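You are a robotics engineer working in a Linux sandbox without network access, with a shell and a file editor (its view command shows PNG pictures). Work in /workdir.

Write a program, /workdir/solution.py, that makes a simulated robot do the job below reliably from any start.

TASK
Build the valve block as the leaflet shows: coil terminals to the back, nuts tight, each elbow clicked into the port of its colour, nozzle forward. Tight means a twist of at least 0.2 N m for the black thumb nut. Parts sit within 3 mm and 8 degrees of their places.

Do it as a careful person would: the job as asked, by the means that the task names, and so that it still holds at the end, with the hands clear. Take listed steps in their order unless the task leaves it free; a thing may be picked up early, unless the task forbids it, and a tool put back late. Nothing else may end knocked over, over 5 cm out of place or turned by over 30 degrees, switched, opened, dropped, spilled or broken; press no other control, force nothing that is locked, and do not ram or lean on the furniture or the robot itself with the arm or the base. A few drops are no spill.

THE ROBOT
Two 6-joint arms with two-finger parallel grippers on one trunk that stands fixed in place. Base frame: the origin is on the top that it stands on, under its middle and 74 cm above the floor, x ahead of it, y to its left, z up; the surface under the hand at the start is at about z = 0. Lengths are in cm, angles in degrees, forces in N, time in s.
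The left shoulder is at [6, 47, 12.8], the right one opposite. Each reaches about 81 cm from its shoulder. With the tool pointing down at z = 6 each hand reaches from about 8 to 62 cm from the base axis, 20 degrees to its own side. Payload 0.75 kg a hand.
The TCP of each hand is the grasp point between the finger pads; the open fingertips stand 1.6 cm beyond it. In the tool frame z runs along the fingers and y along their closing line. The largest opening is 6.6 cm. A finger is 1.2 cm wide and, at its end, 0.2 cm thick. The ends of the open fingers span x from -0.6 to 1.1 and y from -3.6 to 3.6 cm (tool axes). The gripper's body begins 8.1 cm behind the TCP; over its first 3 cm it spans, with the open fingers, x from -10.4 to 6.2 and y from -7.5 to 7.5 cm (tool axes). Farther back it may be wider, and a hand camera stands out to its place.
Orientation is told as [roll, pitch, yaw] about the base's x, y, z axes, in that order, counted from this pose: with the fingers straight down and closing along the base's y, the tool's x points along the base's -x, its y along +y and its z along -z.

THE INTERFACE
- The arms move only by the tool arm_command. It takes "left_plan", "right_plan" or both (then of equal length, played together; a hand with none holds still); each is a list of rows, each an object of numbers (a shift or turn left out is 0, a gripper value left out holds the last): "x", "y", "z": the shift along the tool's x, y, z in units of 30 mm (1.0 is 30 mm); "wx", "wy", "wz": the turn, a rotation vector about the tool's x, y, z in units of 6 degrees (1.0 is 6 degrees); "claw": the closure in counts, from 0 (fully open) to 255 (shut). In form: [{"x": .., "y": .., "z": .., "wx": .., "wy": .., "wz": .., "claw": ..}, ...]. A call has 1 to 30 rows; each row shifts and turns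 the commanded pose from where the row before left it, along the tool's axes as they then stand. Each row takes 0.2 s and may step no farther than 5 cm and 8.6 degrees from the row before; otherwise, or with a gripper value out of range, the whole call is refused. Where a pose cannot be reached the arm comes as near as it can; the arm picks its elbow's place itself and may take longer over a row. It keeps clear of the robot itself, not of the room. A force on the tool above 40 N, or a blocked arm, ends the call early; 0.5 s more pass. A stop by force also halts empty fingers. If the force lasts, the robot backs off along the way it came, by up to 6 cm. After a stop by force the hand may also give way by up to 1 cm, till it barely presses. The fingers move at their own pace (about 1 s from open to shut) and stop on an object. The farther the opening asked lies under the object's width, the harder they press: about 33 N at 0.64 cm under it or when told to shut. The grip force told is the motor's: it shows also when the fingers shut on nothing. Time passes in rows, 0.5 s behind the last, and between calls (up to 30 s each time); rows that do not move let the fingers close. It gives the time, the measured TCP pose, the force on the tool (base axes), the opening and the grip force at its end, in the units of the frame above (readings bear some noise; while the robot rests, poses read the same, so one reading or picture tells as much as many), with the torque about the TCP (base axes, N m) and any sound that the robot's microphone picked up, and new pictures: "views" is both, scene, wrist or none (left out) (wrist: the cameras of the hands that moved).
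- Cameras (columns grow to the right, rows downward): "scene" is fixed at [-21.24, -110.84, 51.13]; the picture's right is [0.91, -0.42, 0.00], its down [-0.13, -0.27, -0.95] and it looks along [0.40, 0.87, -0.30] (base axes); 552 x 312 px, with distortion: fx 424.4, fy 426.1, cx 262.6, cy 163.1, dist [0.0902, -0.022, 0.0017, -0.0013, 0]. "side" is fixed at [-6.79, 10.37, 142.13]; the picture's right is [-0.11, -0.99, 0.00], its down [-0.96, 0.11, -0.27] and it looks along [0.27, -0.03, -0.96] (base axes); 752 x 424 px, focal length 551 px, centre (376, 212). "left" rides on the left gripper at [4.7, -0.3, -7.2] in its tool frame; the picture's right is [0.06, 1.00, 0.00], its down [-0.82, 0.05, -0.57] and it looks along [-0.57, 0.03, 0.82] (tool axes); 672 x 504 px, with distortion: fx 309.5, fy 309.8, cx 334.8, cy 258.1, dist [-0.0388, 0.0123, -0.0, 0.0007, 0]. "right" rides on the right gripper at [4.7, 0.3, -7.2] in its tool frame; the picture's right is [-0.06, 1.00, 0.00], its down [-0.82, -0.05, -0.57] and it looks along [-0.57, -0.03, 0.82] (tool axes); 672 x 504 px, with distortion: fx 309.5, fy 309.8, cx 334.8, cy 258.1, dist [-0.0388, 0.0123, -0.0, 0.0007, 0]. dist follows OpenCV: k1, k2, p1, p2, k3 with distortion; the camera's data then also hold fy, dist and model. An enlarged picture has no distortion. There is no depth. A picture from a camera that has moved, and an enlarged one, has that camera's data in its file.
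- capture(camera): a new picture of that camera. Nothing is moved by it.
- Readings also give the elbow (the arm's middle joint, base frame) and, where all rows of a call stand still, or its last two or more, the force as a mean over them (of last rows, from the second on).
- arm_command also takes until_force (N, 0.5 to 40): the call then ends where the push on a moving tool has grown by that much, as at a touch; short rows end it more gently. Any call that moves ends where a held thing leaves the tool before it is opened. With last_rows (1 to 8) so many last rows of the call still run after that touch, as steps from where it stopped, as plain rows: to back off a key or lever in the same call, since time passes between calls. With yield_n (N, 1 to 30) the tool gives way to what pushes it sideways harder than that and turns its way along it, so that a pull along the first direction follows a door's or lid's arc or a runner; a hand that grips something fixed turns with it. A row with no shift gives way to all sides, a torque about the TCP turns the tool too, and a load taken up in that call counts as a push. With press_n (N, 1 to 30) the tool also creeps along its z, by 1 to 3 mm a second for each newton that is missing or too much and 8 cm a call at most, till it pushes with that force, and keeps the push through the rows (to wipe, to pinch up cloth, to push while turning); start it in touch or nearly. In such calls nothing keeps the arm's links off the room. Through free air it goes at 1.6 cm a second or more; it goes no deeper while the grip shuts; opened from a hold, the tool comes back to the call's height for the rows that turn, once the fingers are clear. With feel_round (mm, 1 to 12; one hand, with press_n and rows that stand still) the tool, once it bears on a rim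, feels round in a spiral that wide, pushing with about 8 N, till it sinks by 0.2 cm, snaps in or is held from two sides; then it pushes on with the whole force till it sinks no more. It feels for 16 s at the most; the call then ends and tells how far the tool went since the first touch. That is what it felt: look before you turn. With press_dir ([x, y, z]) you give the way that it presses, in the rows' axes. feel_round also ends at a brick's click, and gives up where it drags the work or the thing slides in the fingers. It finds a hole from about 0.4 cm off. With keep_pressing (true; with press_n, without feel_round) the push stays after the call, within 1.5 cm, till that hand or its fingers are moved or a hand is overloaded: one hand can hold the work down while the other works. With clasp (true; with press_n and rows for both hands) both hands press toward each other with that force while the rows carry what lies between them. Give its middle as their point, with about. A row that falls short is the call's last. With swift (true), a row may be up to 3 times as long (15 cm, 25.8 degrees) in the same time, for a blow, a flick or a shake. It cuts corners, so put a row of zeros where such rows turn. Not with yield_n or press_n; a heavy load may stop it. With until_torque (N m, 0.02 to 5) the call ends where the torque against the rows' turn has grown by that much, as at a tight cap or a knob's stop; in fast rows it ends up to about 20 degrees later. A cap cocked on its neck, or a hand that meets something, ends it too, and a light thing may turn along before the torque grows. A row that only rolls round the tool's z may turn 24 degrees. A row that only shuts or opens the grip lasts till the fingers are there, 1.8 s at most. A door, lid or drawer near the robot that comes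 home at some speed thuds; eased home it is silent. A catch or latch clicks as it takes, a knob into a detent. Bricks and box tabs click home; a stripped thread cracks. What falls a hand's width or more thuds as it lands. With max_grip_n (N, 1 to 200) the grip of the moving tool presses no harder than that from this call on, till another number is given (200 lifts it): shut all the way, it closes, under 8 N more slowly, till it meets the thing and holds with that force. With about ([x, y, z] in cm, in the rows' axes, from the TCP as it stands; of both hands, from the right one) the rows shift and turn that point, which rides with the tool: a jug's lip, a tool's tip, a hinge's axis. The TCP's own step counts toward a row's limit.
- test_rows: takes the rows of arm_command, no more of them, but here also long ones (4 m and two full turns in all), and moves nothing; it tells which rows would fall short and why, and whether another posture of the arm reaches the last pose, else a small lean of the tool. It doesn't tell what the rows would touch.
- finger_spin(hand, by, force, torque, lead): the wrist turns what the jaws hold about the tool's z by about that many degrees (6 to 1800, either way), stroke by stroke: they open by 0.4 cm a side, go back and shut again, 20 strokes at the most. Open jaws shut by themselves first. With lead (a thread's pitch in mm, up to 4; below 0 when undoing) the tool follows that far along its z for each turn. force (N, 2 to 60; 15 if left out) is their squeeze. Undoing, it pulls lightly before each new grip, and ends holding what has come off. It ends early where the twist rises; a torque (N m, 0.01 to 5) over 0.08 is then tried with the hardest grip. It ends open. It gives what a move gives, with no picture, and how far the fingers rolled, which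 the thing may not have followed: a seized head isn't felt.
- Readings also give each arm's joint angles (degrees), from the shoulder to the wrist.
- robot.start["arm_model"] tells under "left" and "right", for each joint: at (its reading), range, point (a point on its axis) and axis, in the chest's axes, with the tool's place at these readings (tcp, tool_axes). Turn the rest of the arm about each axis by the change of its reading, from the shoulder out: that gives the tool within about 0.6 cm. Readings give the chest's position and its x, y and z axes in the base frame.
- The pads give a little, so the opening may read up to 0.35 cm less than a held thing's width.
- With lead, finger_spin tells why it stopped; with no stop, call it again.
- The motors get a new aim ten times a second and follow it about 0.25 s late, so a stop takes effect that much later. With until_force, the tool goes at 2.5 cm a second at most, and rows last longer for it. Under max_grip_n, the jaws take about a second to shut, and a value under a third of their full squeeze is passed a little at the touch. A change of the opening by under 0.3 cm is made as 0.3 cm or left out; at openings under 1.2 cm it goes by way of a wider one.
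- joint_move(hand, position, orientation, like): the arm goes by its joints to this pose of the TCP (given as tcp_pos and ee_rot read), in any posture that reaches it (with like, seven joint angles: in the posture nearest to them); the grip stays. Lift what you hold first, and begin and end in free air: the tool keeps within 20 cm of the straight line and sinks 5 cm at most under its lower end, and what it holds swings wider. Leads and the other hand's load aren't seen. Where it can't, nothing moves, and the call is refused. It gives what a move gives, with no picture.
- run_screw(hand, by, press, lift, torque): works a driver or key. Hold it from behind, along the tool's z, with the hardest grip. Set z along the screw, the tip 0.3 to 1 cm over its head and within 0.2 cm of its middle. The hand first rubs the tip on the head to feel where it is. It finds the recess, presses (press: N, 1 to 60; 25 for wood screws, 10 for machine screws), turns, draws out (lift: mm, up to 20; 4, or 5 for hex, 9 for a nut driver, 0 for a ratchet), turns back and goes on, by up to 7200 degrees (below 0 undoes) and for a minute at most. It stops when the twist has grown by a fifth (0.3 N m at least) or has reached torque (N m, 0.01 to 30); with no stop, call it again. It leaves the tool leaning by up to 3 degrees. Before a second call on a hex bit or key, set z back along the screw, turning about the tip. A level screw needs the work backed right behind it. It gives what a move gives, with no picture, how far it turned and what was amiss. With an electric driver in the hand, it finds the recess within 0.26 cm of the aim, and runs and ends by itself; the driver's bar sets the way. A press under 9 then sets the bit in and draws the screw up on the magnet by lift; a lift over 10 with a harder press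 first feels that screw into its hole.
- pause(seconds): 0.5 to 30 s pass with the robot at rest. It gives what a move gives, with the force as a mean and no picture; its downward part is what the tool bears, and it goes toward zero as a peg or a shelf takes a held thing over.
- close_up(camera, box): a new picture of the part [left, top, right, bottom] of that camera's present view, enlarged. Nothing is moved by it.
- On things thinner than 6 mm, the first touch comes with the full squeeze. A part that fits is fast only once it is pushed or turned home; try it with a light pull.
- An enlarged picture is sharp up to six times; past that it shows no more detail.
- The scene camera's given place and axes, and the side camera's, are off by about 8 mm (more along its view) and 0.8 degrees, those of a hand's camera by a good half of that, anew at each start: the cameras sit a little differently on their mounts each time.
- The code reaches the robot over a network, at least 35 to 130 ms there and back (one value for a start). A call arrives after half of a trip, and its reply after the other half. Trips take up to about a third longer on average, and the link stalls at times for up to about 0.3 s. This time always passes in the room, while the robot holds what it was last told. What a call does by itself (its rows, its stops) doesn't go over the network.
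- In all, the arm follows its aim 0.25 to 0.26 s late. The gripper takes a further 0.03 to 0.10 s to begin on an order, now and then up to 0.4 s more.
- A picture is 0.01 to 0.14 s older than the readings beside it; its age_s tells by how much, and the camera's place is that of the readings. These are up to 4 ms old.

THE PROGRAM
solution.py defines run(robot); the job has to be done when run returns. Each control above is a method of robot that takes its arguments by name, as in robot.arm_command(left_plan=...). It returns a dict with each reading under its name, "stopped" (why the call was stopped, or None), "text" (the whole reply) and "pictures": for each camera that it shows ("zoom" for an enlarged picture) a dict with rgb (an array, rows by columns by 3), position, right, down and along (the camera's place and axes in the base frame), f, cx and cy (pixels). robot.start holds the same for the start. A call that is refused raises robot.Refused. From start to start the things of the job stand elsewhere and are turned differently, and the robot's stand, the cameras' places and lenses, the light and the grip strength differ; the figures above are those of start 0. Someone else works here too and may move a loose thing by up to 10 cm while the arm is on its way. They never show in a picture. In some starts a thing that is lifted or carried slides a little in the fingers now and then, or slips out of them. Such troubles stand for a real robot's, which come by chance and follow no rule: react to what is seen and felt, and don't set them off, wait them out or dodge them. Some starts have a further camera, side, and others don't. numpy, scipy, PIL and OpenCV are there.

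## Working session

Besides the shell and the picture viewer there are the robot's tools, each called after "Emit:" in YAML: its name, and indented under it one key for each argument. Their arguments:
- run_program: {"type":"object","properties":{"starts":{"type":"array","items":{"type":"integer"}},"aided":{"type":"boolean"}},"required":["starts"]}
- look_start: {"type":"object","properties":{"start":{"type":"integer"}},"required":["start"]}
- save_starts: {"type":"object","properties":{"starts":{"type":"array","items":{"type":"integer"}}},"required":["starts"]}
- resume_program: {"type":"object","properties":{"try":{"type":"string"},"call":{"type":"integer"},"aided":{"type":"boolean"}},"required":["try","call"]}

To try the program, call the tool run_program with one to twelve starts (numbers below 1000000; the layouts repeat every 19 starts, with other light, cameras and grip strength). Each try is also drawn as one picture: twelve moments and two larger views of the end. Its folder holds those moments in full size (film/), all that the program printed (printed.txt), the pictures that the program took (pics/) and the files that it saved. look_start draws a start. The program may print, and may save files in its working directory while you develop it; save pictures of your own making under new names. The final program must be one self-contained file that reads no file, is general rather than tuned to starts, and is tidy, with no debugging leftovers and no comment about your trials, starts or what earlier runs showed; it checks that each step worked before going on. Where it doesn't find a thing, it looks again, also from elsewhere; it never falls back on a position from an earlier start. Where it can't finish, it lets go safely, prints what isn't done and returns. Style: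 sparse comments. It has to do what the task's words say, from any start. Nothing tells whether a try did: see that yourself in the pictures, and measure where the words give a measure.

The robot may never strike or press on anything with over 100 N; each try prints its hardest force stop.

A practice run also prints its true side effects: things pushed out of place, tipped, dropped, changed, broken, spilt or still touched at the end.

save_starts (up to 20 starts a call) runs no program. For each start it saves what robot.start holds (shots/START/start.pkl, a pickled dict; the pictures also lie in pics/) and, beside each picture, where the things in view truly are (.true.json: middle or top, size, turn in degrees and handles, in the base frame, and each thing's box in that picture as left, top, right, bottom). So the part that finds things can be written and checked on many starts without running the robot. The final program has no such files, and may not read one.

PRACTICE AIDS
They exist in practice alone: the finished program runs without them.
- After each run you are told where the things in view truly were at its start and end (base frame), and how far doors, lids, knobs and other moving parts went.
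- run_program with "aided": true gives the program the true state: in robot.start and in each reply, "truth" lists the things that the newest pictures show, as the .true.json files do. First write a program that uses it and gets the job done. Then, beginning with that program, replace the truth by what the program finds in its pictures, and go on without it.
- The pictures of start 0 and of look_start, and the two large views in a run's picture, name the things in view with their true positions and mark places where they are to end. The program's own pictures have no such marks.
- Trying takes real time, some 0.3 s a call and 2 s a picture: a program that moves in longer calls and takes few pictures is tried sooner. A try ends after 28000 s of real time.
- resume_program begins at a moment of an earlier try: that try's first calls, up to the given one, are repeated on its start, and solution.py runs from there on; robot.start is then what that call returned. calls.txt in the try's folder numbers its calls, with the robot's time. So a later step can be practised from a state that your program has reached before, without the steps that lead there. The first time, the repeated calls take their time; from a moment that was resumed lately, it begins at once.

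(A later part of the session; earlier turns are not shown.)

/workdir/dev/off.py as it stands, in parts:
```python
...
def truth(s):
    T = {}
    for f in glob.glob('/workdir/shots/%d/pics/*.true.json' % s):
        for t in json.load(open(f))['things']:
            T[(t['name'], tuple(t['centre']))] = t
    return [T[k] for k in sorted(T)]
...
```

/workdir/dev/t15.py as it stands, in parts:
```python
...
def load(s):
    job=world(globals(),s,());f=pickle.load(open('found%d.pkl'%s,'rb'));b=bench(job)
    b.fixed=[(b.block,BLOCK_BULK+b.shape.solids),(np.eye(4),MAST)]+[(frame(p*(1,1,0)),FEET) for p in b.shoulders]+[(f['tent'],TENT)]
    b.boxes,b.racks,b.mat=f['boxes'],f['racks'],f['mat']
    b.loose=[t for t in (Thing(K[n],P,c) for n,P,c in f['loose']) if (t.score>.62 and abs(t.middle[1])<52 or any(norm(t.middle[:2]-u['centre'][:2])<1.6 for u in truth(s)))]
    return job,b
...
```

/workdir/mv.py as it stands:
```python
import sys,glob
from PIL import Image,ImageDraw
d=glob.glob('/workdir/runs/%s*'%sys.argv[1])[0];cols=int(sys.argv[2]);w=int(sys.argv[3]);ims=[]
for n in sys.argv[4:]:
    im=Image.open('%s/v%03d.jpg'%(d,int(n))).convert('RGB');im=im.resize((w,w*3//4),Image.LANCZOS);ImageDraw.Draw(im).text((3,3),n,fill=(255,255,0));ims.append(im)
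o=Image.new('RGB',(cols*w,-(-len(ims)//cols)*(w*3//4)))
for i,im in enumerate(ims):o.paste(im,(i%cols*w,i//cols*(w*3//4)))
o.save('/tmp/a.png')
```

View /tmp/a.png

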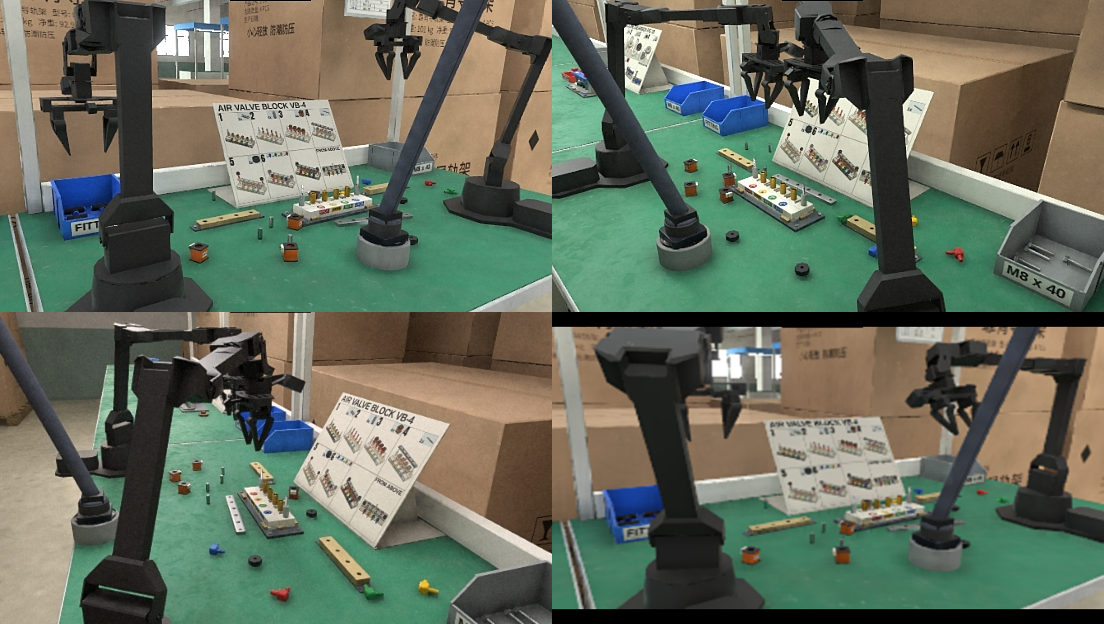

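```bash
cd /workdir; python3 mv.py 036_start6 4 400 801 804 829 850 373 384 401 420; cd dev; python3 - <<'E'
from t15 import *
R=[]
for s in range(19):
    _,b=load(s)
    R+=[np.array(t['centre'][:2])-b.block[:2,3] for t in truth(s) if any(k in t['name'] for k in('thumb nut','coil','plunger','clamp','elbow'))]
print(np.min(R,0),np.max(R,0))
E
```

```text
[-28.177 -47.763] [25.434 42.044]
```

View /tmp/a.png

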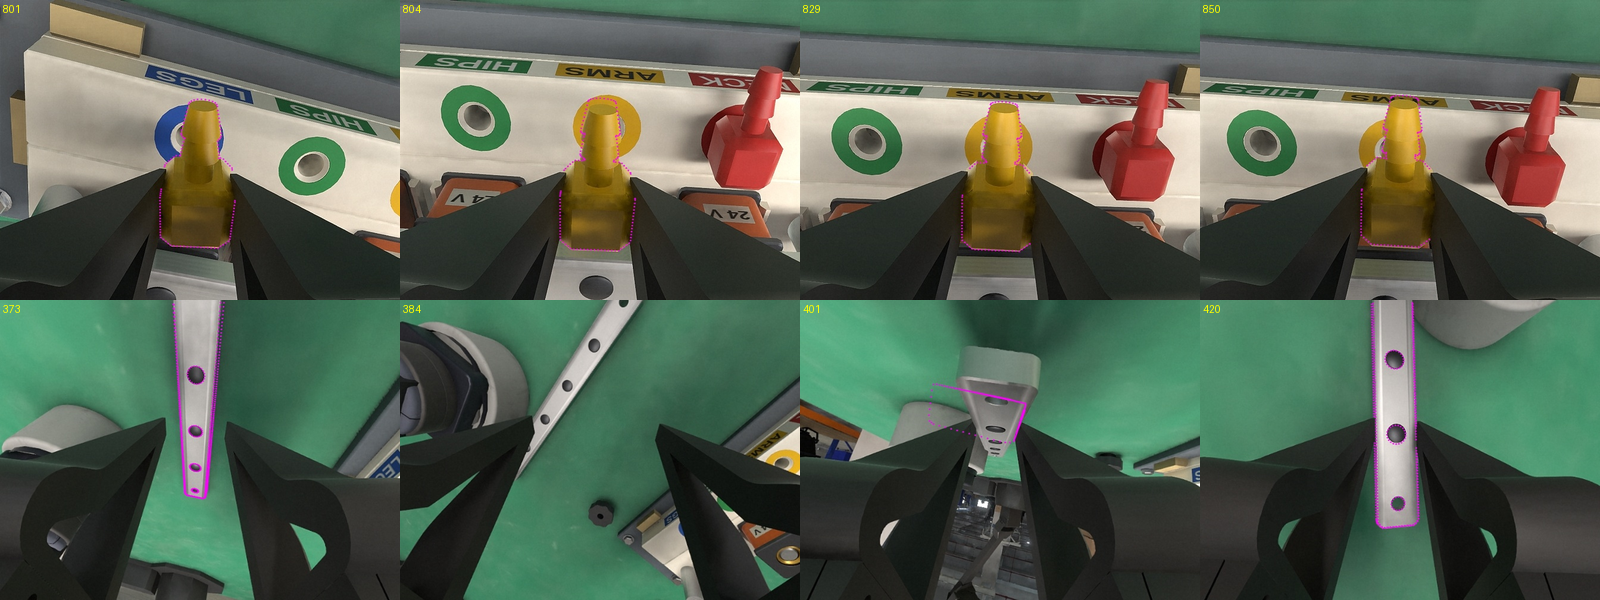

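```bash
cd /workdir/dev; wc -l *.py | tail -60; cat mk.sh; cat spy.py
```

```text
   135 a_geo.py
   156 b2_things.py
    82 b_shape.py
    50 ba1.py
    57 ba2.py
    32 ba3.py
    75 c2_find.py
   187 c_view.py
    20 cal1.py
    45 d2_ground.py
   258 d_arm.py
    16 dbg.py
    42 dims.py
    30 dims2.py
    15 e1.py
    19 e2.py
    41 e3.py
    51 e4.py
    79 e_data.py
    22 e_probe.py
   151 f_bench.py
   110 g_plan.py
   379 h_job.py
    64 kin.py
    53 off.py
    77 spy.py
    13 t1.py
    14 t10.py
    13 t11.py
    16 t12.py
    10 t13.py
    11 t14.py
    25 t15.py
     9 t16.py
     5 t17.py
     8 t18.py
    11 t19.py
    17 t2.py
    16 t20.py
    10 t21.py
    11 t22.py
    16 t23.py
    17 t24.py
    11 t25.py
    15 t26.py
    16 t27.py
    21 t3.py
    23 t4.py
    17 t5.py
    12 t6.py
    16 t7.py
     8 t8.py
    25 t9.py
    43 vis0.py
    27 x1.py
    18 x2.py
    37 x3.py
    25 x4.py
  2782 total
#!/bin/bash
# usage: mk.sh '{"steps":2,"resume":"/workdir/runs/X/cpN.pkl"}'
cd /workdir/dev; echo "${1:-{\}}" > opt.json; cat a_geo.py b_shape.py b2_things.py c_view.py c2_find.py d_arm.py d2_ground.py f_bench.py g_plan.py h_job.py $2 spy.py > ../solution.py; cd ..; python3 -c "import solution"; rm -rf __pycache__


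import pickle as _pk, sys as _sys, traceback as _tb, os as _os, json as _js, time as _tm
np.set_printoptions(precision=2, suppress=True, linewidth=200)
_OPT = _js.load(open('/workdir/dev/opt.json')) if _os.path.exists('/workdir/dev/opt.json') else {}
class Spy:
    def __init__(s, robot):
        s.robot, s.start, s.Refused, s.n, s.k = robot, robot.start, robot.Refused, 0, 0
        s.f = open('spy.txt', 'w'); s.p = open('views.pkl', 'wb')
        global SPY; SPY = s
    def __getattr__(s, name):
        def call(**k):
            r = getattr(s.robot, name)(**k); s.n += 1
            fr = [f.name for f in _tb.extract_stack()[:-1] if f.filename.endswith('solution.py')][3:]
            h = 'left' if 'left_plan' in k else 'right' if 'right_plan' in k else k.get('hand')
            o = {a: (len(b) if a.endswith('plan') else b) for a, b in k.items() if a != 'box'}
            extra = [l for l in r['text'].split('\n') if l and not l.startswith(('t:', 'left_', 'right_', 'chest', 'stops so')) and 'joints allow' not in l]
            print(s.n, r.get('t'), '>'.join(fr), name, o, *([r[h + x] for x in ('_tcp_pos', '_ee_rot', '_force', '_opening')] if h and h + '_force' in r else []), ' | '.join(extra)[:600] if h else '', file=s.f, flush=True)
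            return r
        return call
def note(*a):
    if a[0] in ('TROUBLE', 'STUCK', 'gone'): print(SPY.n, *[str(x)[:70] for x in a[:2]])
    print('   #', SPY.n, *[round(float(x), 2) if isinstance(x, (float, np.floating)) else x for x in a], file=SPY.f, flush=True)
def show(v, *pairs):
    _pk.dump(dict(n=SPY.n, fits=[T for _, T in pairs]), SPY.p)
    im = np.ascontiguousarray(v.raw).copy()
    for (shape, T), col in zip(pairs, [(255, 0, 255), (255, 255, 0), (0, 255, 255)]):
        P = at(T, shape.edges(at(inv(T), v.eye))[0])
        for u in v.pixels(P[v.shows(P)]): cv2.circle(im, tuple(np.round(u * 16).astype(int).tolist()), 12, col, -1, cv2.LINE_AA, 4)
    cv2.imwrite('v%03d.jpg' % SPY.n, im[..., ::-1])
_KINDS = {k.name: k for k in [PLUNGER, COIL, BAR, NUT, RACK, *ELBOWS.values()]}
class _P(_pk.Pickler):
    def persistent_id(s, o):
        if isinstance(o, Spy): return 'robot'
        if isinstance(o, Kind): return o.name
        if isinstance(o, type) and globals().get(o.__name__) is o: return '.' + o.__name__
        if isinstance(o, (Ground, Plan)): return 'ground'
        if isinstance(o, dict) and 'left_tcp_pos' in o: return 'reply'
class _U(_pk.Unpickler):
    def persistent_load(s, i):
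        return SPY if i == 'robot' else None if i in ('ground', 'reply') else globals()[i[1:]] if i[0] == '.' else _KINDS[i]
def checkpoint(job, tag):
    note('=== checkpoint', tag)
    _P(open('cp%d.pkl' % SPY.n, 'wb')).dump((job, SPY.start))if 0 else _P(open('cp%d.pkl' % SPY.n, 'wb')).dump(job)
    SPY.k += 1
    if SPY.k > _OPT.get('steps', 999): raise SystemError('enough')
def resumed(robot):
    if 'resume' not in _OPT: return None
    job = _U(open(_OPT['resume'], 'rb')).load(); SPY.n = int(_OPT['resume'].split('cp')[-1][:-4])
    job.ground = job.bench.ground(floor=3); job.tried = getattr(job, 'tried', [])
    for a in job.arms: a.reply = robot.start; a.trail = getattr(a, 'trail', [])
    job.bench.tumbled = getattr(job.bench, 'tumbled', False)
    for t in job.bench.loose: t.sure = getattr(t, 'sure', False)
    return job
_look = Arm.look
def look(self, *a, **k):
    v = _look(self, *a, **k)
    _pk.dump(dict(n=SPY.n, side=self.side, q=v.q, opening=v.opening, jpg=cv2.imencode('.png', v.raw)[1], f=v.f, centre=v.centre, pose=v.pose, hand=v.hand), SPY.p); SPY.p.flush()
    return v
Arm.look = look
_run = run
def run(robot):
    try: _run(Spy(robot))
    except SystemError as e: print('halted at', SPY.n, e)
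_follow = Arm.follow
def follow(self, legs, *a, **k):
    q, lag = self.q.copy(), self.lag.copy(); r = _follow(self, legs, *a, **k)
    d = legs[-1][-1] - legs[-1][-2]
    print(_js.dumps([self.side, *[np.round(v, 3).tolist() for v in (q, lag, legs[-1][-1], d, self.q)], len(legs), self.load is not None, a]), file=open('moves.txt', 'a'))
    return r
Arm.follow = follow
_play = Arm.play
def play(self, *a, **k):
    r = _play(self, *a, **k)
    if r: print(_js.dumps([self.side, self.q.round(3).tolist(), self.behind.round(3).tolist(), self.reply[self.side + '_force'], self.reply[self.side + '_moment'], self.load is not None]), file=open('forces.txt', 'a'))
    return r
Arm.play = play
```

```bash
cd /workdir/dev; cat a_geo.py b_shape.py b2_things.py
```

```text
"""Builds the air valve block with the two wrist cameras. Lengths are in cm, angles in degrees."""
import itertools

import cv2
import numpy as np
from scipy.optimize import least_squares, lsq_linear
from scipy.spatial import ConvexHull
from scipy.spatial.transform import Rotation

DOWN = np.diag([-1.0, 1.0, -1.0])


class Trouble(Exception):
    pass


# ---------------------------------------------------------------- geometry

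def turn(axis, deg):
    a = np.radians(np.asarray(deg, float))
    i, j = (axis + 1) % 3, (axis + 2) % 3
    R = np.zeros(a.shape + (3, 3))
    R[..., axis, axis] = 1
    R[..., i, i] = R[..., j, j] = np.cos(a)
    R[..., j, i], R[..., i, j] = np.sin(a), -np.sin(a)
    return R


def rx(deg):
    return turn(0, deg)


def ry(deg):
    return turn(1, deg)


def rz(deg):
    return turn(2, deg)


def rot(vec):
    return cv2.Rodrigues(np.radians(np.asarray(vec, float)))[0]


def rotvec(R):
    return np.degrees(Rotation.from_matrix(R).as_rotvec())


def frame(p=(0, 0, 0), R=np.eye(3)):
    p = np.asarray(p, float)
    T = np.zeros(np.broadcast_shapes(p.shape[:-1], R.shape[:-2]) + (4, 4))
    T[..., :3, :3], T[..., :3, 3], T[..., 3, 3] = R, p, 1
    return T


def inv(T):
    R = np.swapaxes(T[..., :3, :3], -1, -2)
    return frame(-np.einsum('...ij,...j->...i', R, T[..., :3, 3]), R)


def at(T, P):
    return np.asarray(P, float) @ T[:3, :3].T + T[:3, 3]


def twist(d):
    return frame(d[:3], rot(d[3:6]))


def offset(A, B):
    D = inv(A) @ B
    return np.r_[D[:3, 3], rotvec(D[:3, :3])]


def drift(A, B, point):
    """How far a point that rides with the pose shifts in x and y, and how far the pose turns about the upright."""
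    return np.r_[(at(B, point) - at(A, point))[:2], rotvec(B[:3, :3] @ A[:3, :3].T)[2]]


def raised(T, dz):
    return frame((0, 0, dz)) @ T


def heading(v):
    return np.degrees(np.arctan2(v[..., 1], v[..., 0]))


def wrap(deg):
    return (deg + 180) % 360 - 180


def norm(v):
    return np.linalg.norm(v, axis=-1)


def tool(p, yaw=0.0, pitch=0.0, roll=0.0):
    return frame(p, rz(yaw) @ ry(pitch) @ rx(roll) @ DOWN)


def between(A, B, t):
    return frame(A[:3, 3] + t * (B[:3, 3] - A[:3, 3]), A[:3, :3] @ rot(t * offset(A, B)[3:]))


class Chain:
    """Waist, shoulder, elbow and a three-axis wrist."""

    def __init__(self, model, chest):
        pts = np.array(model['point']) + chest
        self.shoulder = pts[1]
        upper = pts[3] - pts[1]
        self.links = norm(upper), norm(pts[5] - pts[3]), norm(model['tcp'] + np.array(chest) - pts[5])
        self.crook = np.degrees(np.arctan2(norm(upper[:2]), upper[2])) - model['at'][1]
        self.limits = np.array(model['range'])[[0, 1, 3, 4, 5, 6]]

    def points(self, q):
        base = rz(q[..., 0])
        fore = base @ ry(q[..., 1] + q[..., 2])
        elbow = self.shoulder + self.links[0] * (base @ ry(q[..., 1] + self.crook))[..., 2]
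        return elbow, elbow + self.links[1] * fore[..., 2], fore @ rz(q[..., 3]) @ ry(q[..., 4]) @ rz(q[..., 5])

    def fk(self, q):
        _, wrist, R = self.points(np.asarray(q, float))
        return frame(wrist + self.links[2] * R[..., 2], R)

    def ik(self, T):
        """Joint angles, and by how much the wrist lies inside the arm's reach."""
        a, b, c = self.links
        w = T[..., :3, 3] - c * T[..., :3, 2] - self.shoulder
        d = np.minimum(norm(w), a + b - 1e-6)
        bend = np.degrees(np.arccos(np.clip((d * d - a * a - b * b) / (2 * a * b), -1, 1)))
        upper = np.degrees(np.arctan2(norm(w[..., :2]), w[..., 2])
                           - np.arccos(np.clip((d * d + a * a - b * b) / (2 * a * d), -1, 1)))
        W = np.swapaxes(rz(heading(w)) @ ry(upper + bend), -1, -2) @ T[..., :3, :3]
        wrist = np.degrees([np.arctan2(W[..., 1, 2], W[..., 0, 2]), np.arccos(np.clip(W[..., 2, 2], -1, 1)),
                            np.arctan2(W[..., 2, 1], -W[..., 2, 0])])
        return np.stack([heading(w), upper - self.crook, bend + self.crook, *wrist], -1), a + b - norm(w)


# ---------------------------------------------------------------- shapes

# How the logarithm of the colour changes on crossing an edge inward.
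INK = {name: np.array(v) / max(norm(np.array(v, float)), 1) for name, v in dict(
    any=(0, 0, 0), dark=(-1, -1, -1), light=(1, 1, 1), grey=(2, -1, 0), orange=(1, 0, -1),
    red=(2, -1, -1), yellow=(1, 1, -2), green=(-1, 2, -1), blue=(-1, -1, 2)).items()}


class Solid:
    """A convex body."""

    def __init__(self, points, ink='any'):
        hull = ConvexHull(points)
        self.points, self.ink = hull.points[hull.vertices], ink
        self.planes = np.unique(hull.equations.round(4), axis=0)

    def hides(self, eye, P, grow, far=1):
        gap = -(self.planes[:, :3] @ eye + self.planes[:, 3] - grow)
        rate = (P - eye) @ self.planes[:, :3].T
        t = gap / np.where(np.abs(rate) < 1e-9, 1e-9, rate)
        return np.where(rate < 0, t, 0).max(1) < np.where(rate >= 0, t, far).min(1).clip(max=far)

    def outline(self, eye):
        rays = self.points - eye
        ahead, across, _ = np.linalg.svd(rays.mean(0)[None])[2]
        flat = np.c_[rays @ across, rays @ np.cross(across, ahead)] / (rays @ ahead)[:, None]
        flat[:, 0] *= np.sign(ahead @ rays[0])
        return self.points[cv2.convexHull((flat * 500).astype(np.float32), returnPoints=False)[:, 0]]


def loop(centre, radius, n=32):
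    return centre + np.reshape(radius, (-1, 1)) * rz(np.arange(n) * 360 / n)[..., 0]


def oblong(x, y, z, cut=0.0):
    corners = [(x[1], y[1] - cut), (x[1] - cut, y[1]), (x[0] + cut, y[1]), (x[0], y[1] - cut),
               (x[0], y[0] + cut), (x[0] + cut, y[0]), (x[1] - cut, y[0]), (x[1], y[0] + cut)]
    return np.c_[corners, np.full(8, z)][::1 if cut else 2]


def lathe(profile, ink='any', T=np.eye(4)):
    return Solid(at(T, np.vstack([loop((0, 0, z), r, 24) for r, z in profile])), ink)


def box(x, y, z, ink='any', cut=0.0, bevel=0.0):
    inner = np.add(x, (bevel, -bevel)), np.add(y, (bevel, -bevel))
    return Solid(np.vstack([oblong(*inner, h, max(cut - bevel, 0)) for h in z]
                           + [oblong(x, y, h, cut) for h in (z[0] + bevel, z[1] - bevel)]), ink)


def along(polygon, step):
    """Points and directions along a closed polygon."""
    side = np.roll(polygon, -1, 0) - polygon
    length = norm(side)
    ends = np.cumsum(length)
    s = np.arange(step / 2, ends[-1], step)
    i = np.searchsorted(ends, s)
    direction = side[i] / length[i, None]
    return polygon[i] + (s - ends[i] + length[i])[:, None] * direction, direction


class Shape:
    """Convex solids, and marks: polygons that run anticlockwise round the normal of their face."""

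    def __init__(self, solids, marks=(), step=0.12):
        self.solids, self.marks, self.step = solids, marks, step

    def edges(self, eye):
        """Points of the outlines and marks that are seen from the eye, their directions and inks."""
        lines = [(solid.outline(eye), solid.ink, solid) for solid in self.solids]
        lines += [(P, ink, None) for P, ink in self.marks if np.cross(P[1] - P[0], P[2] - P[1]) @ (eye - P[0]) > 0]
        out = []
        for polygon, ink, own in lines:
            P, D = along(polygon, self.step)
            seen = np.ones(len(P), bool)
            for solid in self.solids:
                if solid is not own:
                    seen &= ~solid.hides(eye, P, -0.02, 9 if own and solid.ink == ink else 1)
            out.append(np.c_[P, D, np.tile(INK[ink], (len(P), 1))][seen])
        return np.hsplit(np.vstack(out), 3)


# ---------------------------------------------------------------- the things on the bench

TOP, PORT_X, TUBE_X, ROW, STUDS = 3.0, -2.45, 0.856, (6, 2, -2, -6), (9.6, -9.6)
NUT_START, NUT_GRIP = 7.4, 7.85  # pads at this height hold the knob all the way down the thread
COLOURS = 'red', 'yellow', 'green', 'blue'
TIP, WIDE = 1.6, 6.62  # the fingertips' place along the tool, and their widest opening
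PAD, BACK = np.array([0.3, 0, TIP - 0.5]), frame((0, 0, -3))


def block_shape(ports):
    solids = [lathe([(0.736, 0), (0.736, 2.64), (0.68, 2.7)], 'yellow', frame((TUBE_X, y, TOP))) for y in ROW]
    for y in STUDS:
        solids += [lathe(profile, 'any', frame((TUBE_X, y, 0)))
                   for profile in ([(0.7, TOP), (0.7, 5.8)], [(0.3, 5.8), (0.3, 8.3), (0.22, 8.4)])]
    marks = [(loop((PORT_X, y, TOP), r), ink) for y, colour in zip(ROW, ports)
             for r, ink in ((1.041, colour), (0.565, 'any'))]
    return Shape(solids, marks, 0.2)


BLOCK_BULK = [box((-5.1, 4), (-13.8, 13.8), (0, 1)), box((-4.8, 3.8), (-12.3, 12.3), (0, 1.9)),
              box((-3.9, 3.2), (-11.7, 11.7), (0, TOP)), box((3, 5.4), (-0.7, 0.7), (0, 2.3))]
RACK_BULK = [box((-1.55, 1.55), (-8.25, 8.25), (0, 1.8)), box((-1.5, 1.5), (-9.9, 9.9), (0, 0.9))]
TENT = [box((z / 2.8 - 0.9, 18.9 - z / 2.8), (-21.2, 21.2), (0, z + 1.5)) for z in np.arange(0, 26, 1.5)]
MAST = [lathe([(r, 0), (r, z)], T=frame((x, 0, 0)))
        for x, r, z in ((0, 4.9, 7.5), (0, 3.3, 12), (-0.7, 2.2, 18), (-3.2, 2.2, 27), (-7.5, 3.5, 60))]
FEET = [lathe([(r, 0), (r, z)]) for r, z in ((11.5, 2), (8, 10), (5.5, 25))] + [box((-21, -5), (-7, 7), (0, 7))]
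PLUNGER_SLEEVE = lathe([(0.736, 0), (0.736, 2.3)])
HOLES = np.array([(0, y, 1.9) for y in (6.6, 2.2, -2.2, -6.6)])


class Grasp:
    """The hand's pose on a part. One that is not square to the part's sides only serves to shift it."""

    def __init__(self, kind, hand, width, cost, square=True):
        self.kind, self.hand, self.width, self.cost, self.square = kind, hand, width, cost, square

    @property
    def hold(self):
        return inv(self.hand)


class Look:
    """How a part shows in colour when it lies in one of some rests; the last patch is the one to search for."""

    def __init__(self, patches, rests=((rz(0), 0),), turns=range(0, 360, 15), below=0.0):
        self.patches, self.turns = patches, turns
        self.points = np.vstack([P for P, _ in patches])
        middle = (self.points.min(0) + self.points.max(0)) / 2
        self.radius, self.spread = norm(self.points - middle).max(), np.ptp(patches[-1][0], axis=0).max() / 4
        poses = [frame(R=R) @ frame(-middle) for R, _ in rests]
        self.rests = [(raised(T, -at(T, self.points)[:, 2].min()), odd) for T, (_, odd) in zip(poses, rests)]
        self.height = at(self.rests[0][0], self.points)[:, 2].max() - below


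class Kind:
    """A part's shape, its usual and its fallen look, and where it can be pinched."""

    def __init__(self, name, count, shape, looks, pinches=(), folds=1, white=None):
        self.name, self.count, self.shape, self.looks, self.white = name, count, shape, looks, white
        self.points, self.radius = looks[0].points, looks[0].radius
        self.middle = (self.points.min(0) + self.points.max(0)) / 2
        self.twins = frame(R=rz(np.arange(folds) * 360 / folds))
        self.grasps = [Grasp(self, frame(centre, R @ ry(tilt) @ rz(flip)) @ frame(-pad), width, cost)
                       for centre, R, pad, width, cost in pinches
                       for tilt in (175, 185, *range(0, 360, 10)) for flip in (0, 180)]

    def whiteness(self, view, pose):
        return 0 if self.white is None else view.read(view.rgb, at(pose, self.white)).min(1).mean() / 255


def plunger_kind():
    body = lathe([(0.5, 0.45), (0.5, 2.68), (0.435, 2.75)])
    tip, top = lathe([(0.34, 0), (0.5, 0.2), (0.5, 0.45)], 'dark'), loop((0, 0, 2.75), 0.435)
    upright = Look([(np.vstack([tip.points, body.points]), ''), (top, 'grey light')], turns=[0])
    lying = Look([(tip.points, 'dark'), (body.points, ''), (body.points * (0.6, 0.6, 1), 'grey light')], [(ry(90), 0.1)], below=0.1)
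    return Kind('plunger', 4, Shape([body, tip], [(top, 'any'), (loop((0, 0, 2.68), 0.5), 'grey')], 0.05), [upright, lying],
                [((0, 0, 2.15), rz(0), PAD, 1, 0), ((0, 0, 2.15), rz(0), PAD + (0, 0, 0.3), 1, 2)], folds=24)


def coil_kind():
    flanges = [box((-1.4, 1.4), (-1.4, 1.4), z, 'dark', 0.14, 0.05) for z in ((0, 0.2), (2.6, 2.8))]
    body = box((-1.28, 1.28), (-1.28, 1.28), (0.2, 2.6), 'orange', 0.22)
    terminal = box((1.3, 1.9), (-0.8, 0.8), (1.7, 2.7), 'light')
    marks = [(P * (1, s, s) + (0, 0, 1.4), ink) for s in (1, -1)
             for P, ink in ((loop((0, 0, 1.4), 0.795), 'dark'), (oblong((-1.35, 1.35), (-1.35, 1.35), 1.4, 0.1), 'light'))]
    patches = [(body.points, 'orange red wood dark grey'), (terminal.points, 'light wood yellow')]
    patches += [(flange.points, 'dark grey orange red') for flange in flanges]
    sides = [(flange.points, 'dark grey') for flange in flanges] + [patches[1], (body.points, 'orange red')]
    lying = Look(sides, [(R, 0.1) for R in (rx(90), rx(-90), ry(-90), ry(73.6))], below=0.3)
    return Kind('coil', 4, Shape(flanges + [body, terminal], marks), [Look(patches), lying],
                [((0, 0, 2.3), rz(0), PAD, 2.8, 0), ((0.25, 0, 2.2), rz(90), PAD, 3.3, 4)],
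                white=oblong((1.55, 1.75), (-0.5, 0.5), 2.7, 0.05))


def bar_kind():
    body = box((-1.1, 1.1), (-10.8, 10.8), (0, 0.9), 'any', 0.25, 0.04)
    top = oblong((-1.06, 1.06), (-10.76, 10.76), 0.9, 0.25)
    marks = [(loop((0, y, 0.9), 0.355 if y in STUDS else 0.5), 'dark') for y in STUDS + ROW]
    look = Look([(body.points, ''), (top, 'light grey dark')], turns=range(0, 180, 3))
    return Kind('bar', 1, Shape([body], marks + [(top, 'grey')], 0.15), [look],
                [((0, y, 0.65), rz(90), PAD, 2.2, abs(y) / 3) for y in (0, 3, -3, 6, -6)], folds=2)


def nut_kind():
    rim = loop((0, 0, 1.5), 1.385 - 0.13 * np.abs(np.sin(np.arange(96) * np.pi / 12)) ** 1.4, 96)
    knob, hub = Solid(np.vstack([rim, rim - (0, 0, 1.03)]), 'dark'), loop((0, 0, 0), 0.7)
    look = Look([(np.vstack([knob.points, hub]), ''), (rim, 'dark grey')], turns=(0, 15, 30))
    return Kind('nut', 2, Shape([knob], [(rim, 'grey'), (loop((0, 0, 1.5), 0.355), 'dark')], 0.08), [look],
                [((0, 0, 1.1), rz(22.5), PAD * (0, 0, 1), 2.6, 0)], folds=8)


def elbow_kind(colour):
    nozzle = frame((0, 0, 1.1), ry(-90))
    solids = [box((-0.8, 0.8), (-0.8, 0.8), (0, 1.9), colour, 0.25, 0.25), lathe([(0.29, -1.4), (0.4, -1.25), (0.4, 0.1)], colour)]
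    solids += [lathe(profile, colour, nozzle) for profile in (
        [(0.32, 0.7), (0.32, 1.4)], [(0.41, 1.3), (0.32, 1.8)], [(0.41, 1.8), (0.275, 2.4)])]
    look = Look([(solid.points, colour) for solid in solids[::-1]],
                [(rx(90), 0), (rx(-90), 0), (ry(90), 0.08), (rx(180), 0.12)], below=0.3)
    return Kind(colour + ' elbow', 1, Shape(solids, step=0.08), [look], [
        ((0, 0, 1), rz(0), PAD, 1.6, 0), ((-0.8, 0, 1.1), rz(90), PAD, 3.2, 0.5), ((0, 0, 0.25), rx(90), PAD, 3.3, 1)])


def rack_shape(pitch, bore, top):
    holes = [(loop((0, k * pitch, top), bore), 'dark') for k in (-1.5, -0.5, 0.5, 1.5)]
    return Shape([], holes + [(oblong((-1.52, 1.52), (-1.5 * pitch - 1.68, 1.5 * pitch + 1.68), top), 'any')])


PLUNGER, COIL, BAR, NUT = plunger_kind(), coil_kind(), bar_kind(), nut_kind()
ELBOW_RACK, PLUNGER_RACK = rack_shape(4.4, 0.43, 1.8), rack_shape(4.2, 0.56, 1.4)
RACK = Kind('rack', 2, ELBOW_RACK, [Look([(RACK_BULK[0].points, ''), (ELBOW_RACK.marks[-1][0], 'wood')], turns=range(0, 180, 5))])
ELBOWS = {colour: elbow_kind(colour) for colour in COLOURS}


def fingers(opening):
    return [Solid(np.vstack([oblong((-0.2, 0.82), (0, 0.16), TIP), oblong((-1.83, 1.74), (0.445, 2.2), -3.05)])
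                  * (1, s, 1) + (0, s * opening / 2, 0), 'dark') for s in (1, -1)]


def finger_roots(opening):
    return [Solid(np.vstack([oblong((-1.9, 1.8), (0.4, 2.3), -3), oblong((-2.6, 2.6), (0.5, 5.5), -4.2),
                             oblong((-2.6, 3.4), (0.5, 5.5), -7)]) * (1, s, 1) + (0, s * opening / 2, 0))
            for s in (1, -1)]


def hand_points(opening):
    """Points on the fingers, and on the rest of the hand."""
    half = opening / 2
    tips = [(x, s * (half + y), TIP - d) for s in (1, -1) for d in (0, 0.5, 1, 1.7, 2.6, 3.6, 4.6)
            for x in np.linspace(-0.22 - 0.35 * d, 0.8 + 0.2 * d, 3) for y in (0.1 * d, 0.16 + 0.42 * d)]
    body = [(x, s * (half + y), -5) for s in (1, -1) for x in (-2.4, 0.4, 3.3) for y in (0.5, 2.2, 4)]
    body += [(x, y, -8.1) for x in (-2.2, 2.2) for y in np.linspace(-7.5, 7.5, 9)]
    body += [(x, y, z) for y in (-2.4, -0.8, 0.8, 2.4) for x, z in (
        (4, -7.3), (5.5, -7.3), (6.3, -8.4), (-5, -10), (-8, -9.8), (-10.6, -9.4), (-11.4, -12.3))]
    return np.array(tips), np.vstack([body] + [loop((0, 0, z), 4.5, 10) for z in (-13, -18, -23)])
```

```bash
cd /workdir/dev; cat c_view.py c2_find.py
```

```text
# ---------------------------------------------------------------- pictures

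# Colours as logarithms of red and of blue over green, once the mat's has been brought to its own.
PALETTE = [('mat', -0.57, -0.25), ('mat', -0.76, -0.29), ('mat', -0.38, -0.16), ('dark', 0, 0), ('dark', -0.08, 0.05),
           ('wood', 0.14, -0.3), ('red', 0.55, -0.05), ('red', 1, -0.1), ('orange', 0.6, -0.75), ('orange', 0.95, -0.7),
           ('yellow', 0.2, -1.35), ('yellow', 0.1, -0.9), ('green', -0.85, -0.48), ('green', -0.58, -0.48),
           ('blue', -0.5, 0.45)]
LABELS = 'unseen', 'mat', 'dark', 'grey', 'light', 'wood', 'orange', *COLOURS


def colour_table():
    grid = np.stack(np.meshgrid(*[np.arange(-2, 2, 0.025)] * 2, indexing='ij'), -1)
    nearest = np.argmin([norm(grid - entry[1:]) for entry in PALETTE], 0)
    return np.array([LABELS.index(entry[0]) for entry in PALETTE], np.uint8)[nearest]


COLOUR_TABLE = colour_table()
EXACT = cv2.INTER_NEAREST | cv2.WARP_INVERSE_MAP


def among(labels, names):
    return np.isin(np.arange(len(LABELS)), [LABELS.index(name) for name in names.split()])[labels]


class View:
    """An undistorted picture, with the camera's pose and the solids that stand in its way."""

    def __init__(self, picture):
        rgb, self.f, self.centre = picture['rgb'], picture['f'], np.array([picture['cx'], picture['cy']])
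        if 'dist' in picture:
            lens = [np.array([[self.f, 0, picture['cx']], [0, fy, picture['cy']], [0, 0, 1]])
                    for fy in (picture['fy'], self.f)]
            rgb = cv2.undistort(rgb, lens[0], np.array(picture['dist']), None, lens[1])
        self.rgb = cv2.GaussianBlur(rgb.astype(np.float32), (0, 0), 0.7)
        self.size, self.raw = np.array(rgb.shape[1::-1]), rgb
        self.pose = camera_pose(picture)
        self.screens = []
        logs = np.log(self.rgb + 6)
        self.chroma = logs[..., ::2] - logs[..., 1:2]

    @property
    def eye(self):
        return self.pose[:3, 3]

    def pixels(self, P):
        P = at(inv(self.pose), P)
        return P[..., :2] / np.maximum(P[..., 2:], 1e-3) * self.f + self.centre

    def on_plane(self, uv, z):
        uv = (np.asarray(uv, float) - self.centre) / self.f
        ray = np.concatenate([uv, np.ones_like(uv[..., :1])], -1) @ self.pose[:3, :3].T
        return self.eye + ray * ((z - self.eye[2]) / np.minimum(ray[..., 2:], -1e-3))

    def read(self, image, P):
        u, v = np.moveaxis(np.clip(self.pixels(P) + 0.5, 0, self.size - 1).astype(int), -1, 0)
        return image[v, u]

    def shows(self, P, border=3):
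        uv = self.pixels(P)
        seen = ((uv > border) & (uv < self.size - 1 - border)).all(-1)
        for T, solid in self.screens:
            seen[seen] = ~solid.hides(at(inv(T), self.eye), at(inv(T), P[seen]), 0.03)
        return seen

    def label(self, screens=()):
        """Names the colour of each pixel; hidden ones and those seen at a glancing angle stay unseen."""
        chroma, green = self.chroma[::4, ::4], self.rgb[::4, ::4, 1]
        mat = (chroma[..., 0] < -0.3) & (np.abs(chroma[..., 1] + 0.24) < 0.2) & (green > 40)
        cast, light = (np.median(chroma[mat], 0) - PALETTE[0][1:], np.median(green[mat])) if mat.any() else (0, 130)
        i = np.clip((self.chroma - cast + 2) * 40 + 0.5, 0, 159).astype(int)
        self.labels = COLOUR_TABLE[i[..., 0], i[..., 1]]
        self.labels += among(self.labels, 'dark') * np.uint8(np.digitize(self.rgb[..., 1] / light, (0.68, 0.9)))
        u, v = np.meshgrid(*[(np.arange(n, dtype=np.float32) - c) / self.f for n, c in zip(self.size, self.centre)])
        up = self.pose[2]
        self.labels[(u * up[0] + v * up[1] + up[2] > -0.4 * np.sqrt(u * u + v * v + 1)) | ~self.rgb.any(2)] = 0
        self.labels[self.silhouette(self.screens + list(screens))] = 0

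    def silhouette(self, solids):
        mask = np.zeros(self.labels.shape, np.uint8)
        for T, solid in solids:
            P = at(inv(self.pose) @ T, solid.points)
            front, back = P[P[:, 2] > 0.5], P[P[:, 2] <= 0.5, None]
            if len(front):
                cuts = front + (back - front) * (front[:, 2:] - 0.5) / (front - back)[..., 2:]
                P = np.vstack([front, cuts.reshape(-1, 3)])
                cv2.fillConvexPoly(mask, cv2.convexHull(np.int32(P[:, :2] / P[:, 2:] * self.f + self.centre)), 1)
        return cv2.dilate(mask, np.ones((5, 5))) > 0

    def homography(self, corner, cell):
        """From a level grid, with x down the rows and y along them, to the picture."""
        lens = np.array([[self.f, 0, self.centre[0]], [0, self.f, self.centre[1]], [0, 0, 1]])
        return lens @ inv(self.pose)[:3] @ np.array([[0, cell, corner[0]], [cell, 0, corner[1]], [0, 0, corner[2]], [0, 0, 1]])

    def flat(self, corner, cell, size):
        return cv2.warpPerspective(self.labels, self.homography(corner, cell), size[::-1], flags=EXACT)

    def find_edges(self, P, D, ink, reach):
        """For points on an edge: the best step in colour across it, within so many pixels."""
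        uv = self.pixels(P)
        t = self.pixels(P + 0.01 * D) - uv
        t /= norm(t)[:, None] + 1e-12
        n = t[:, ::-1] * (-1, 1)
        s = np.arange(-int(reach) - 2, int(reach) + 2.1, 0.5)
        line = (uv[:, None] + s[:, None] * n[:, None]).astype(np.float32)
        colour = sum(cv2.remap(self.rgb, line + np.float32(k * t[:, None]), None, cv2.INTER_LINEAR,
                               borderMode=cv2.BORDER_REPLICATE) for k in (-1, 0, 1)) / 3
        step, s = norm(colour[:, 3:-1] - colour[:, 1:-3]), s[3:-3]
        change = np.log((colour[:, :-6] + 15) / (colour[:, 6:] + 15))
        match = np.where(ink.any(1)[:, None], np.einsum('nsc,nc->ns', change, ink), norm(change))
        match *= (step[:, 1:-1] >= step[:, :-2]) & (step[:, 1:-1] >= step[:, 2:])
        i, k = np.argmax(match.clip(max=0.6) * np.exp(-(s / reach) ** 2), 1), np.arange(len(P))
        a, b, c = step[k, i], step[k, i + 1], step[k, i + 2]
        shift = s[i] + 0.25 * np.clip((a - c) / (a - 2 * b + c - 1e-9), -1, 1)
        return uv + shift[:, None] * n, n, np.clip((match[k, i] - 0.03) / 0.12, 0, 1)


def camera_pose(picture):
    axes = np.c_[picture['right'], picture['down'], picture['along']]
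    return frame(picture['position'], Rotation.from_matrix(axes).as_matrix())


class Fit:
    """A shape's pose drawn onto the edges in pictures. It may move about the pivot by about `spread`.

    A small thing's size in the picture says little about its distance, so a seventh number takes that up."""

    def __init__(self, views, shape, pose, spread, reach, pivot=None):
        pivot = frame(pose[:3, 3]) if pivot is None else pivot
        self.pose, self.score, self.count, self.info, self.moved = pose, 0.0, 0, np.zeros((7, 7)), np.zeros(7)
        points = at(pose, shape.edges(at(inv(pose), views[0].eye))[0])
        if len(points) < 6:
            return
        self.ray = points.mean(0) - views[0].eye
        spread = np.r_[spread, 0.025 / norm(np.cross(points - points.mean(0), self.ray / norm(self.ray))).mean()]
        local, prior, d = inv(pivot) @ pose, np.diag(1 / np.square(spread)), np.zeros(7)
        for share in (1, 1, 0.7, 0.5, 0.3, 0.2, 0.1, 0):
            matches = []
            for view in views:
                T = frame(d[6] * self.ray) @ self.pose
                P, D, ink = shape.edges(at(inv(T), view.eye))
                seen = view.shows(at(T, P))
                if seen.sum() > 5:
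                    P, D = P[seen], D[seen] @ T[:3, :3].T
                    scale = view.f / norm(at(T, P.mean(0)) - view.eye)
                    span = max(2.0, 0.04 * scale, share * reach * scale)
                    blur = max(0.8, 0.022 * scale)
                    matches.append((view, P, span, *view.find_edges(at(T, P), D, ink[seen], span)))
            if not matches:
                return
            for _ in range(3):
                J, error, weight, span = np.hsplit(np.vstack([self.rows(pivot, d, *m) for m in matches]), (7, 8, 9))
                trust = weight / (1 + (error / (0.25 * span)) ** 2) * (2 / span) ** 0.5
                self.info = J.T @ (J * trust)
                A = np.linalg.cholesky(self.info + prior)
                b = np.linalg.solve(A, self.info @ d - (J.T @ (trust * error))[:, 0])
                d = lsq_linear(A.T, b, np.outer((-2.5, 2.5), spread), 'bvls').x
                self.pose = pivot @ twist(d) @ local
        self.count, self.score, self.moved = len(error), np.mean(weight / (1 + (error / blur) ** 4)), d

    def rows(self, pivot, d, view, P, span, found, normal, weight):
        X = at(self.pose, P)
        uv = view.pixels(X + d[6] * self.ray)
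        slope = np.c_[normal * view.f, -((uv - view.centre) * normal).sum(1)] / at(inv(view.pose), X)[:, 2:]
        slope = slope @ view.pose[:3, :3].T
        shift = slope @ pivot[:3, :3]
        spin = np.radians(np.cross(at(inv(pivot), X) - d[:3], shift))
        return np.c_[shift, spin, slope @ self.ray, ((uv - found) * normal).sum(1), weight, np.full(len(P), span)]


def weighting(info, floor):
    """The matrix that scales a pose's misfit by how sure the fit was; it is never surer than `floor`."""
    return np.linalg.cholesky(np.linalg.inv(np.linalg.inv(info + 1e-3 * np.eye(6)) + np.diag(np.square(floor)))).T


def find_rings(view):
    """The colours and centres of what looks like the ring round a port."""
    vivid = (norm(view.chroma) > 0.3) & (view.rgb.max(2) > 50)
    _, _, stats, centres = cv2.connectedComponentsWithStats(vivid.astype(np.uint8))
    rings = []
    for p in view.on_plane(centres[stats[:, 4] > 40], TOP):
        band, rim = loop(p, 0.8), loop(p, 1.35)
        if view.shows(band).all() and view.read(vivid, band).mean() > 0.8 and view.read(vivid, rim).mean() < 0.2:
            hue = heading(np.median(view.read(view.chroma, band), 0))
            rings.append((COLOURS[np.argmin(np.abs(wrap(hue - np.array([-5, -80, -155, 125]))))], p))
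    return rings


# ---------------------------------------------------------------- finding things

CORNER, CELL, SIZE = np.array([-15.0, -65.0]), 0.2, (475, 650)
GRID = CORNER + CELL * np.moveaxis(np.indices(SIZE), 0, -1)


def share(views, names, z):
    """For each cell of the bench: which share of the pictures shows these colours at this height."""
    flats = np.array([view.flat((*CORNER, z), CELL, SIZE) for view in views])
    return (among(flats, names).sum(0) / ((flats > 0).sum(0) + 0.2)).astype(np.float32)


def peaks(image, least, apart):
    n = 2 * int(apart / CELL) + 1
    cells = np.argwhere((image >= cv2.dilate(image, np.ones((n, n)))) & (image > least))
    kept = []
    for cell in sorted(cells, key=lambda cell: -image[tuple(cell)]):
        if all(norm(cell - other) * CELL > apart for other in kept):
            kept.append(cell)
    return [CORNER + CELL * cell for cell in kept]


def find_tent(bare, block):
    """The middle of the leaflet's front edge: where the bare mat ends behind the block."""
    stencil = np.pad(np.full((40, 210), -1, np.float32), ((8, 0), (8, 8)), constant_values=2)
    options = []
    for yaw in np.arange(-21, 21.1, 1.5):
        T = block @ frame(R=rz(yaw)) @ frame((5, -50, 0))
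        warp = np.c_[T[1::-1, 1::-1], (T[1::-1, 3] - CORNER[::-1]) / CELL]
        turned = cv2.warpAffine(bare.astype(np.float32), warp, (500, 130), flags=cv2.WARP_INVERSE_MAP, borderValue=0.5)
        _, score, _, (j, i) = cv2.minMaxLoc(cv2.matchTemplate(turned, stencil, cv2.TM_CCORR))
        options.append((score, T @ frame(((i + 8) * CELL, (j + 113) * CELL, 0))))
    return max(options, key=lambda option: option[0])[1]


def nearest(views, point, count=3):
    seeing = [view for view in views if view.shows(point[None])[0]]
    return sorted(seeing, key=lambda view: norm(view.eye - point) ** 2 / view.eye[2])[:count]


def match(look, spot, views, rests, roam):
    """The poses near a spot, best first, in which the part's colours fit the pictures."""
    centre, cell = np.r_[spot, at(rests[0][0], look.points)[:, 2].max() - 0.4], np.clip(look.radius / 18, 0.08, 0.22)
    half, slide = int((look.radius + 0.7) / cell), int(roam / cell)
    paints = sorted({names for _, names in look.patches})
    sheets = []
    for view in nearest(views, centre, None):
        labels = view.flat(centre - np.array([1, 1, 0]) * (half + slide) * cell, cell, (2 * (half + slide) + 1,) * 2)
        if labels[half + slide, half + slide] and len(sheets) < 3:
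            layers = [among(labels, names) for names in paints + [look.patches[-1][1]]]
            sheets.append((view.eye, np.float32(layers + [labels > 0])))
    found = []
    for (rest, odd), yaw in itertools.product(rests, look.turns) if sheets else ():
        T = frame((*spot, 0), rz(yaw)) @ rest
        patches = [at(T, P) for P, _ in look.patches]
        total = weight = 0
        for eye, layers in sheets:
            canvas = np.zeros((2 * half + 1,) * 2, np.uint8)
            for i in np.argsort([-norm(P.mean(0) - eye) for P in patches]):
                P = eye + (patches[i] - eye) * (centre[2] - eye[2]) / (patches[i][:, 2:] - eye[2])
                rim = cv2.convexHull(np.int32(((P - centre)[:, 1::-1] / cell + half) * 16))
                cv2.fillConvexPoly(canvas, rim, paints.index(look.patches[i][1]) + 1, shift=4)
            outside = cv2.distanceTransform(np.uint8(canvas == 0), cv2.DIST_L2, 3) * cell
            masks = [(canvas == i + 1) * bool(names) for i, names in enumerate(paints)]
            masks += [(outside > 0.15) & (outside < 0.8), np.any(masks, 0)]
            *hits, stray, seen = (cv2.matchTemplate(layer, np.float32(mask), cv2.TM_CCORR) for layer, mask in zip(layers, masks))
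            part = seen / (masks[-1].sum() + 1)
            overlap = part * sum(hits) / (0.6 * seen + 0.4 * masks[-1].sum() + 2 * stray + 1)
            total += overlap + 2 * cv2.dilate(overlap, np.ones((5, 5)))
            weight += part + 2 * cv2.dilate(part, np.ones((5, 5)))
        _, score, _, (j, i) = cv2.minMaxLoc(total / (weight + 0.03))
        found.append((score - odd, frame(((i - slide) * cell, (j - slide) * cell, 0)) @ T))
    return sorted(found, key=lambda pair: -pair[0])
```

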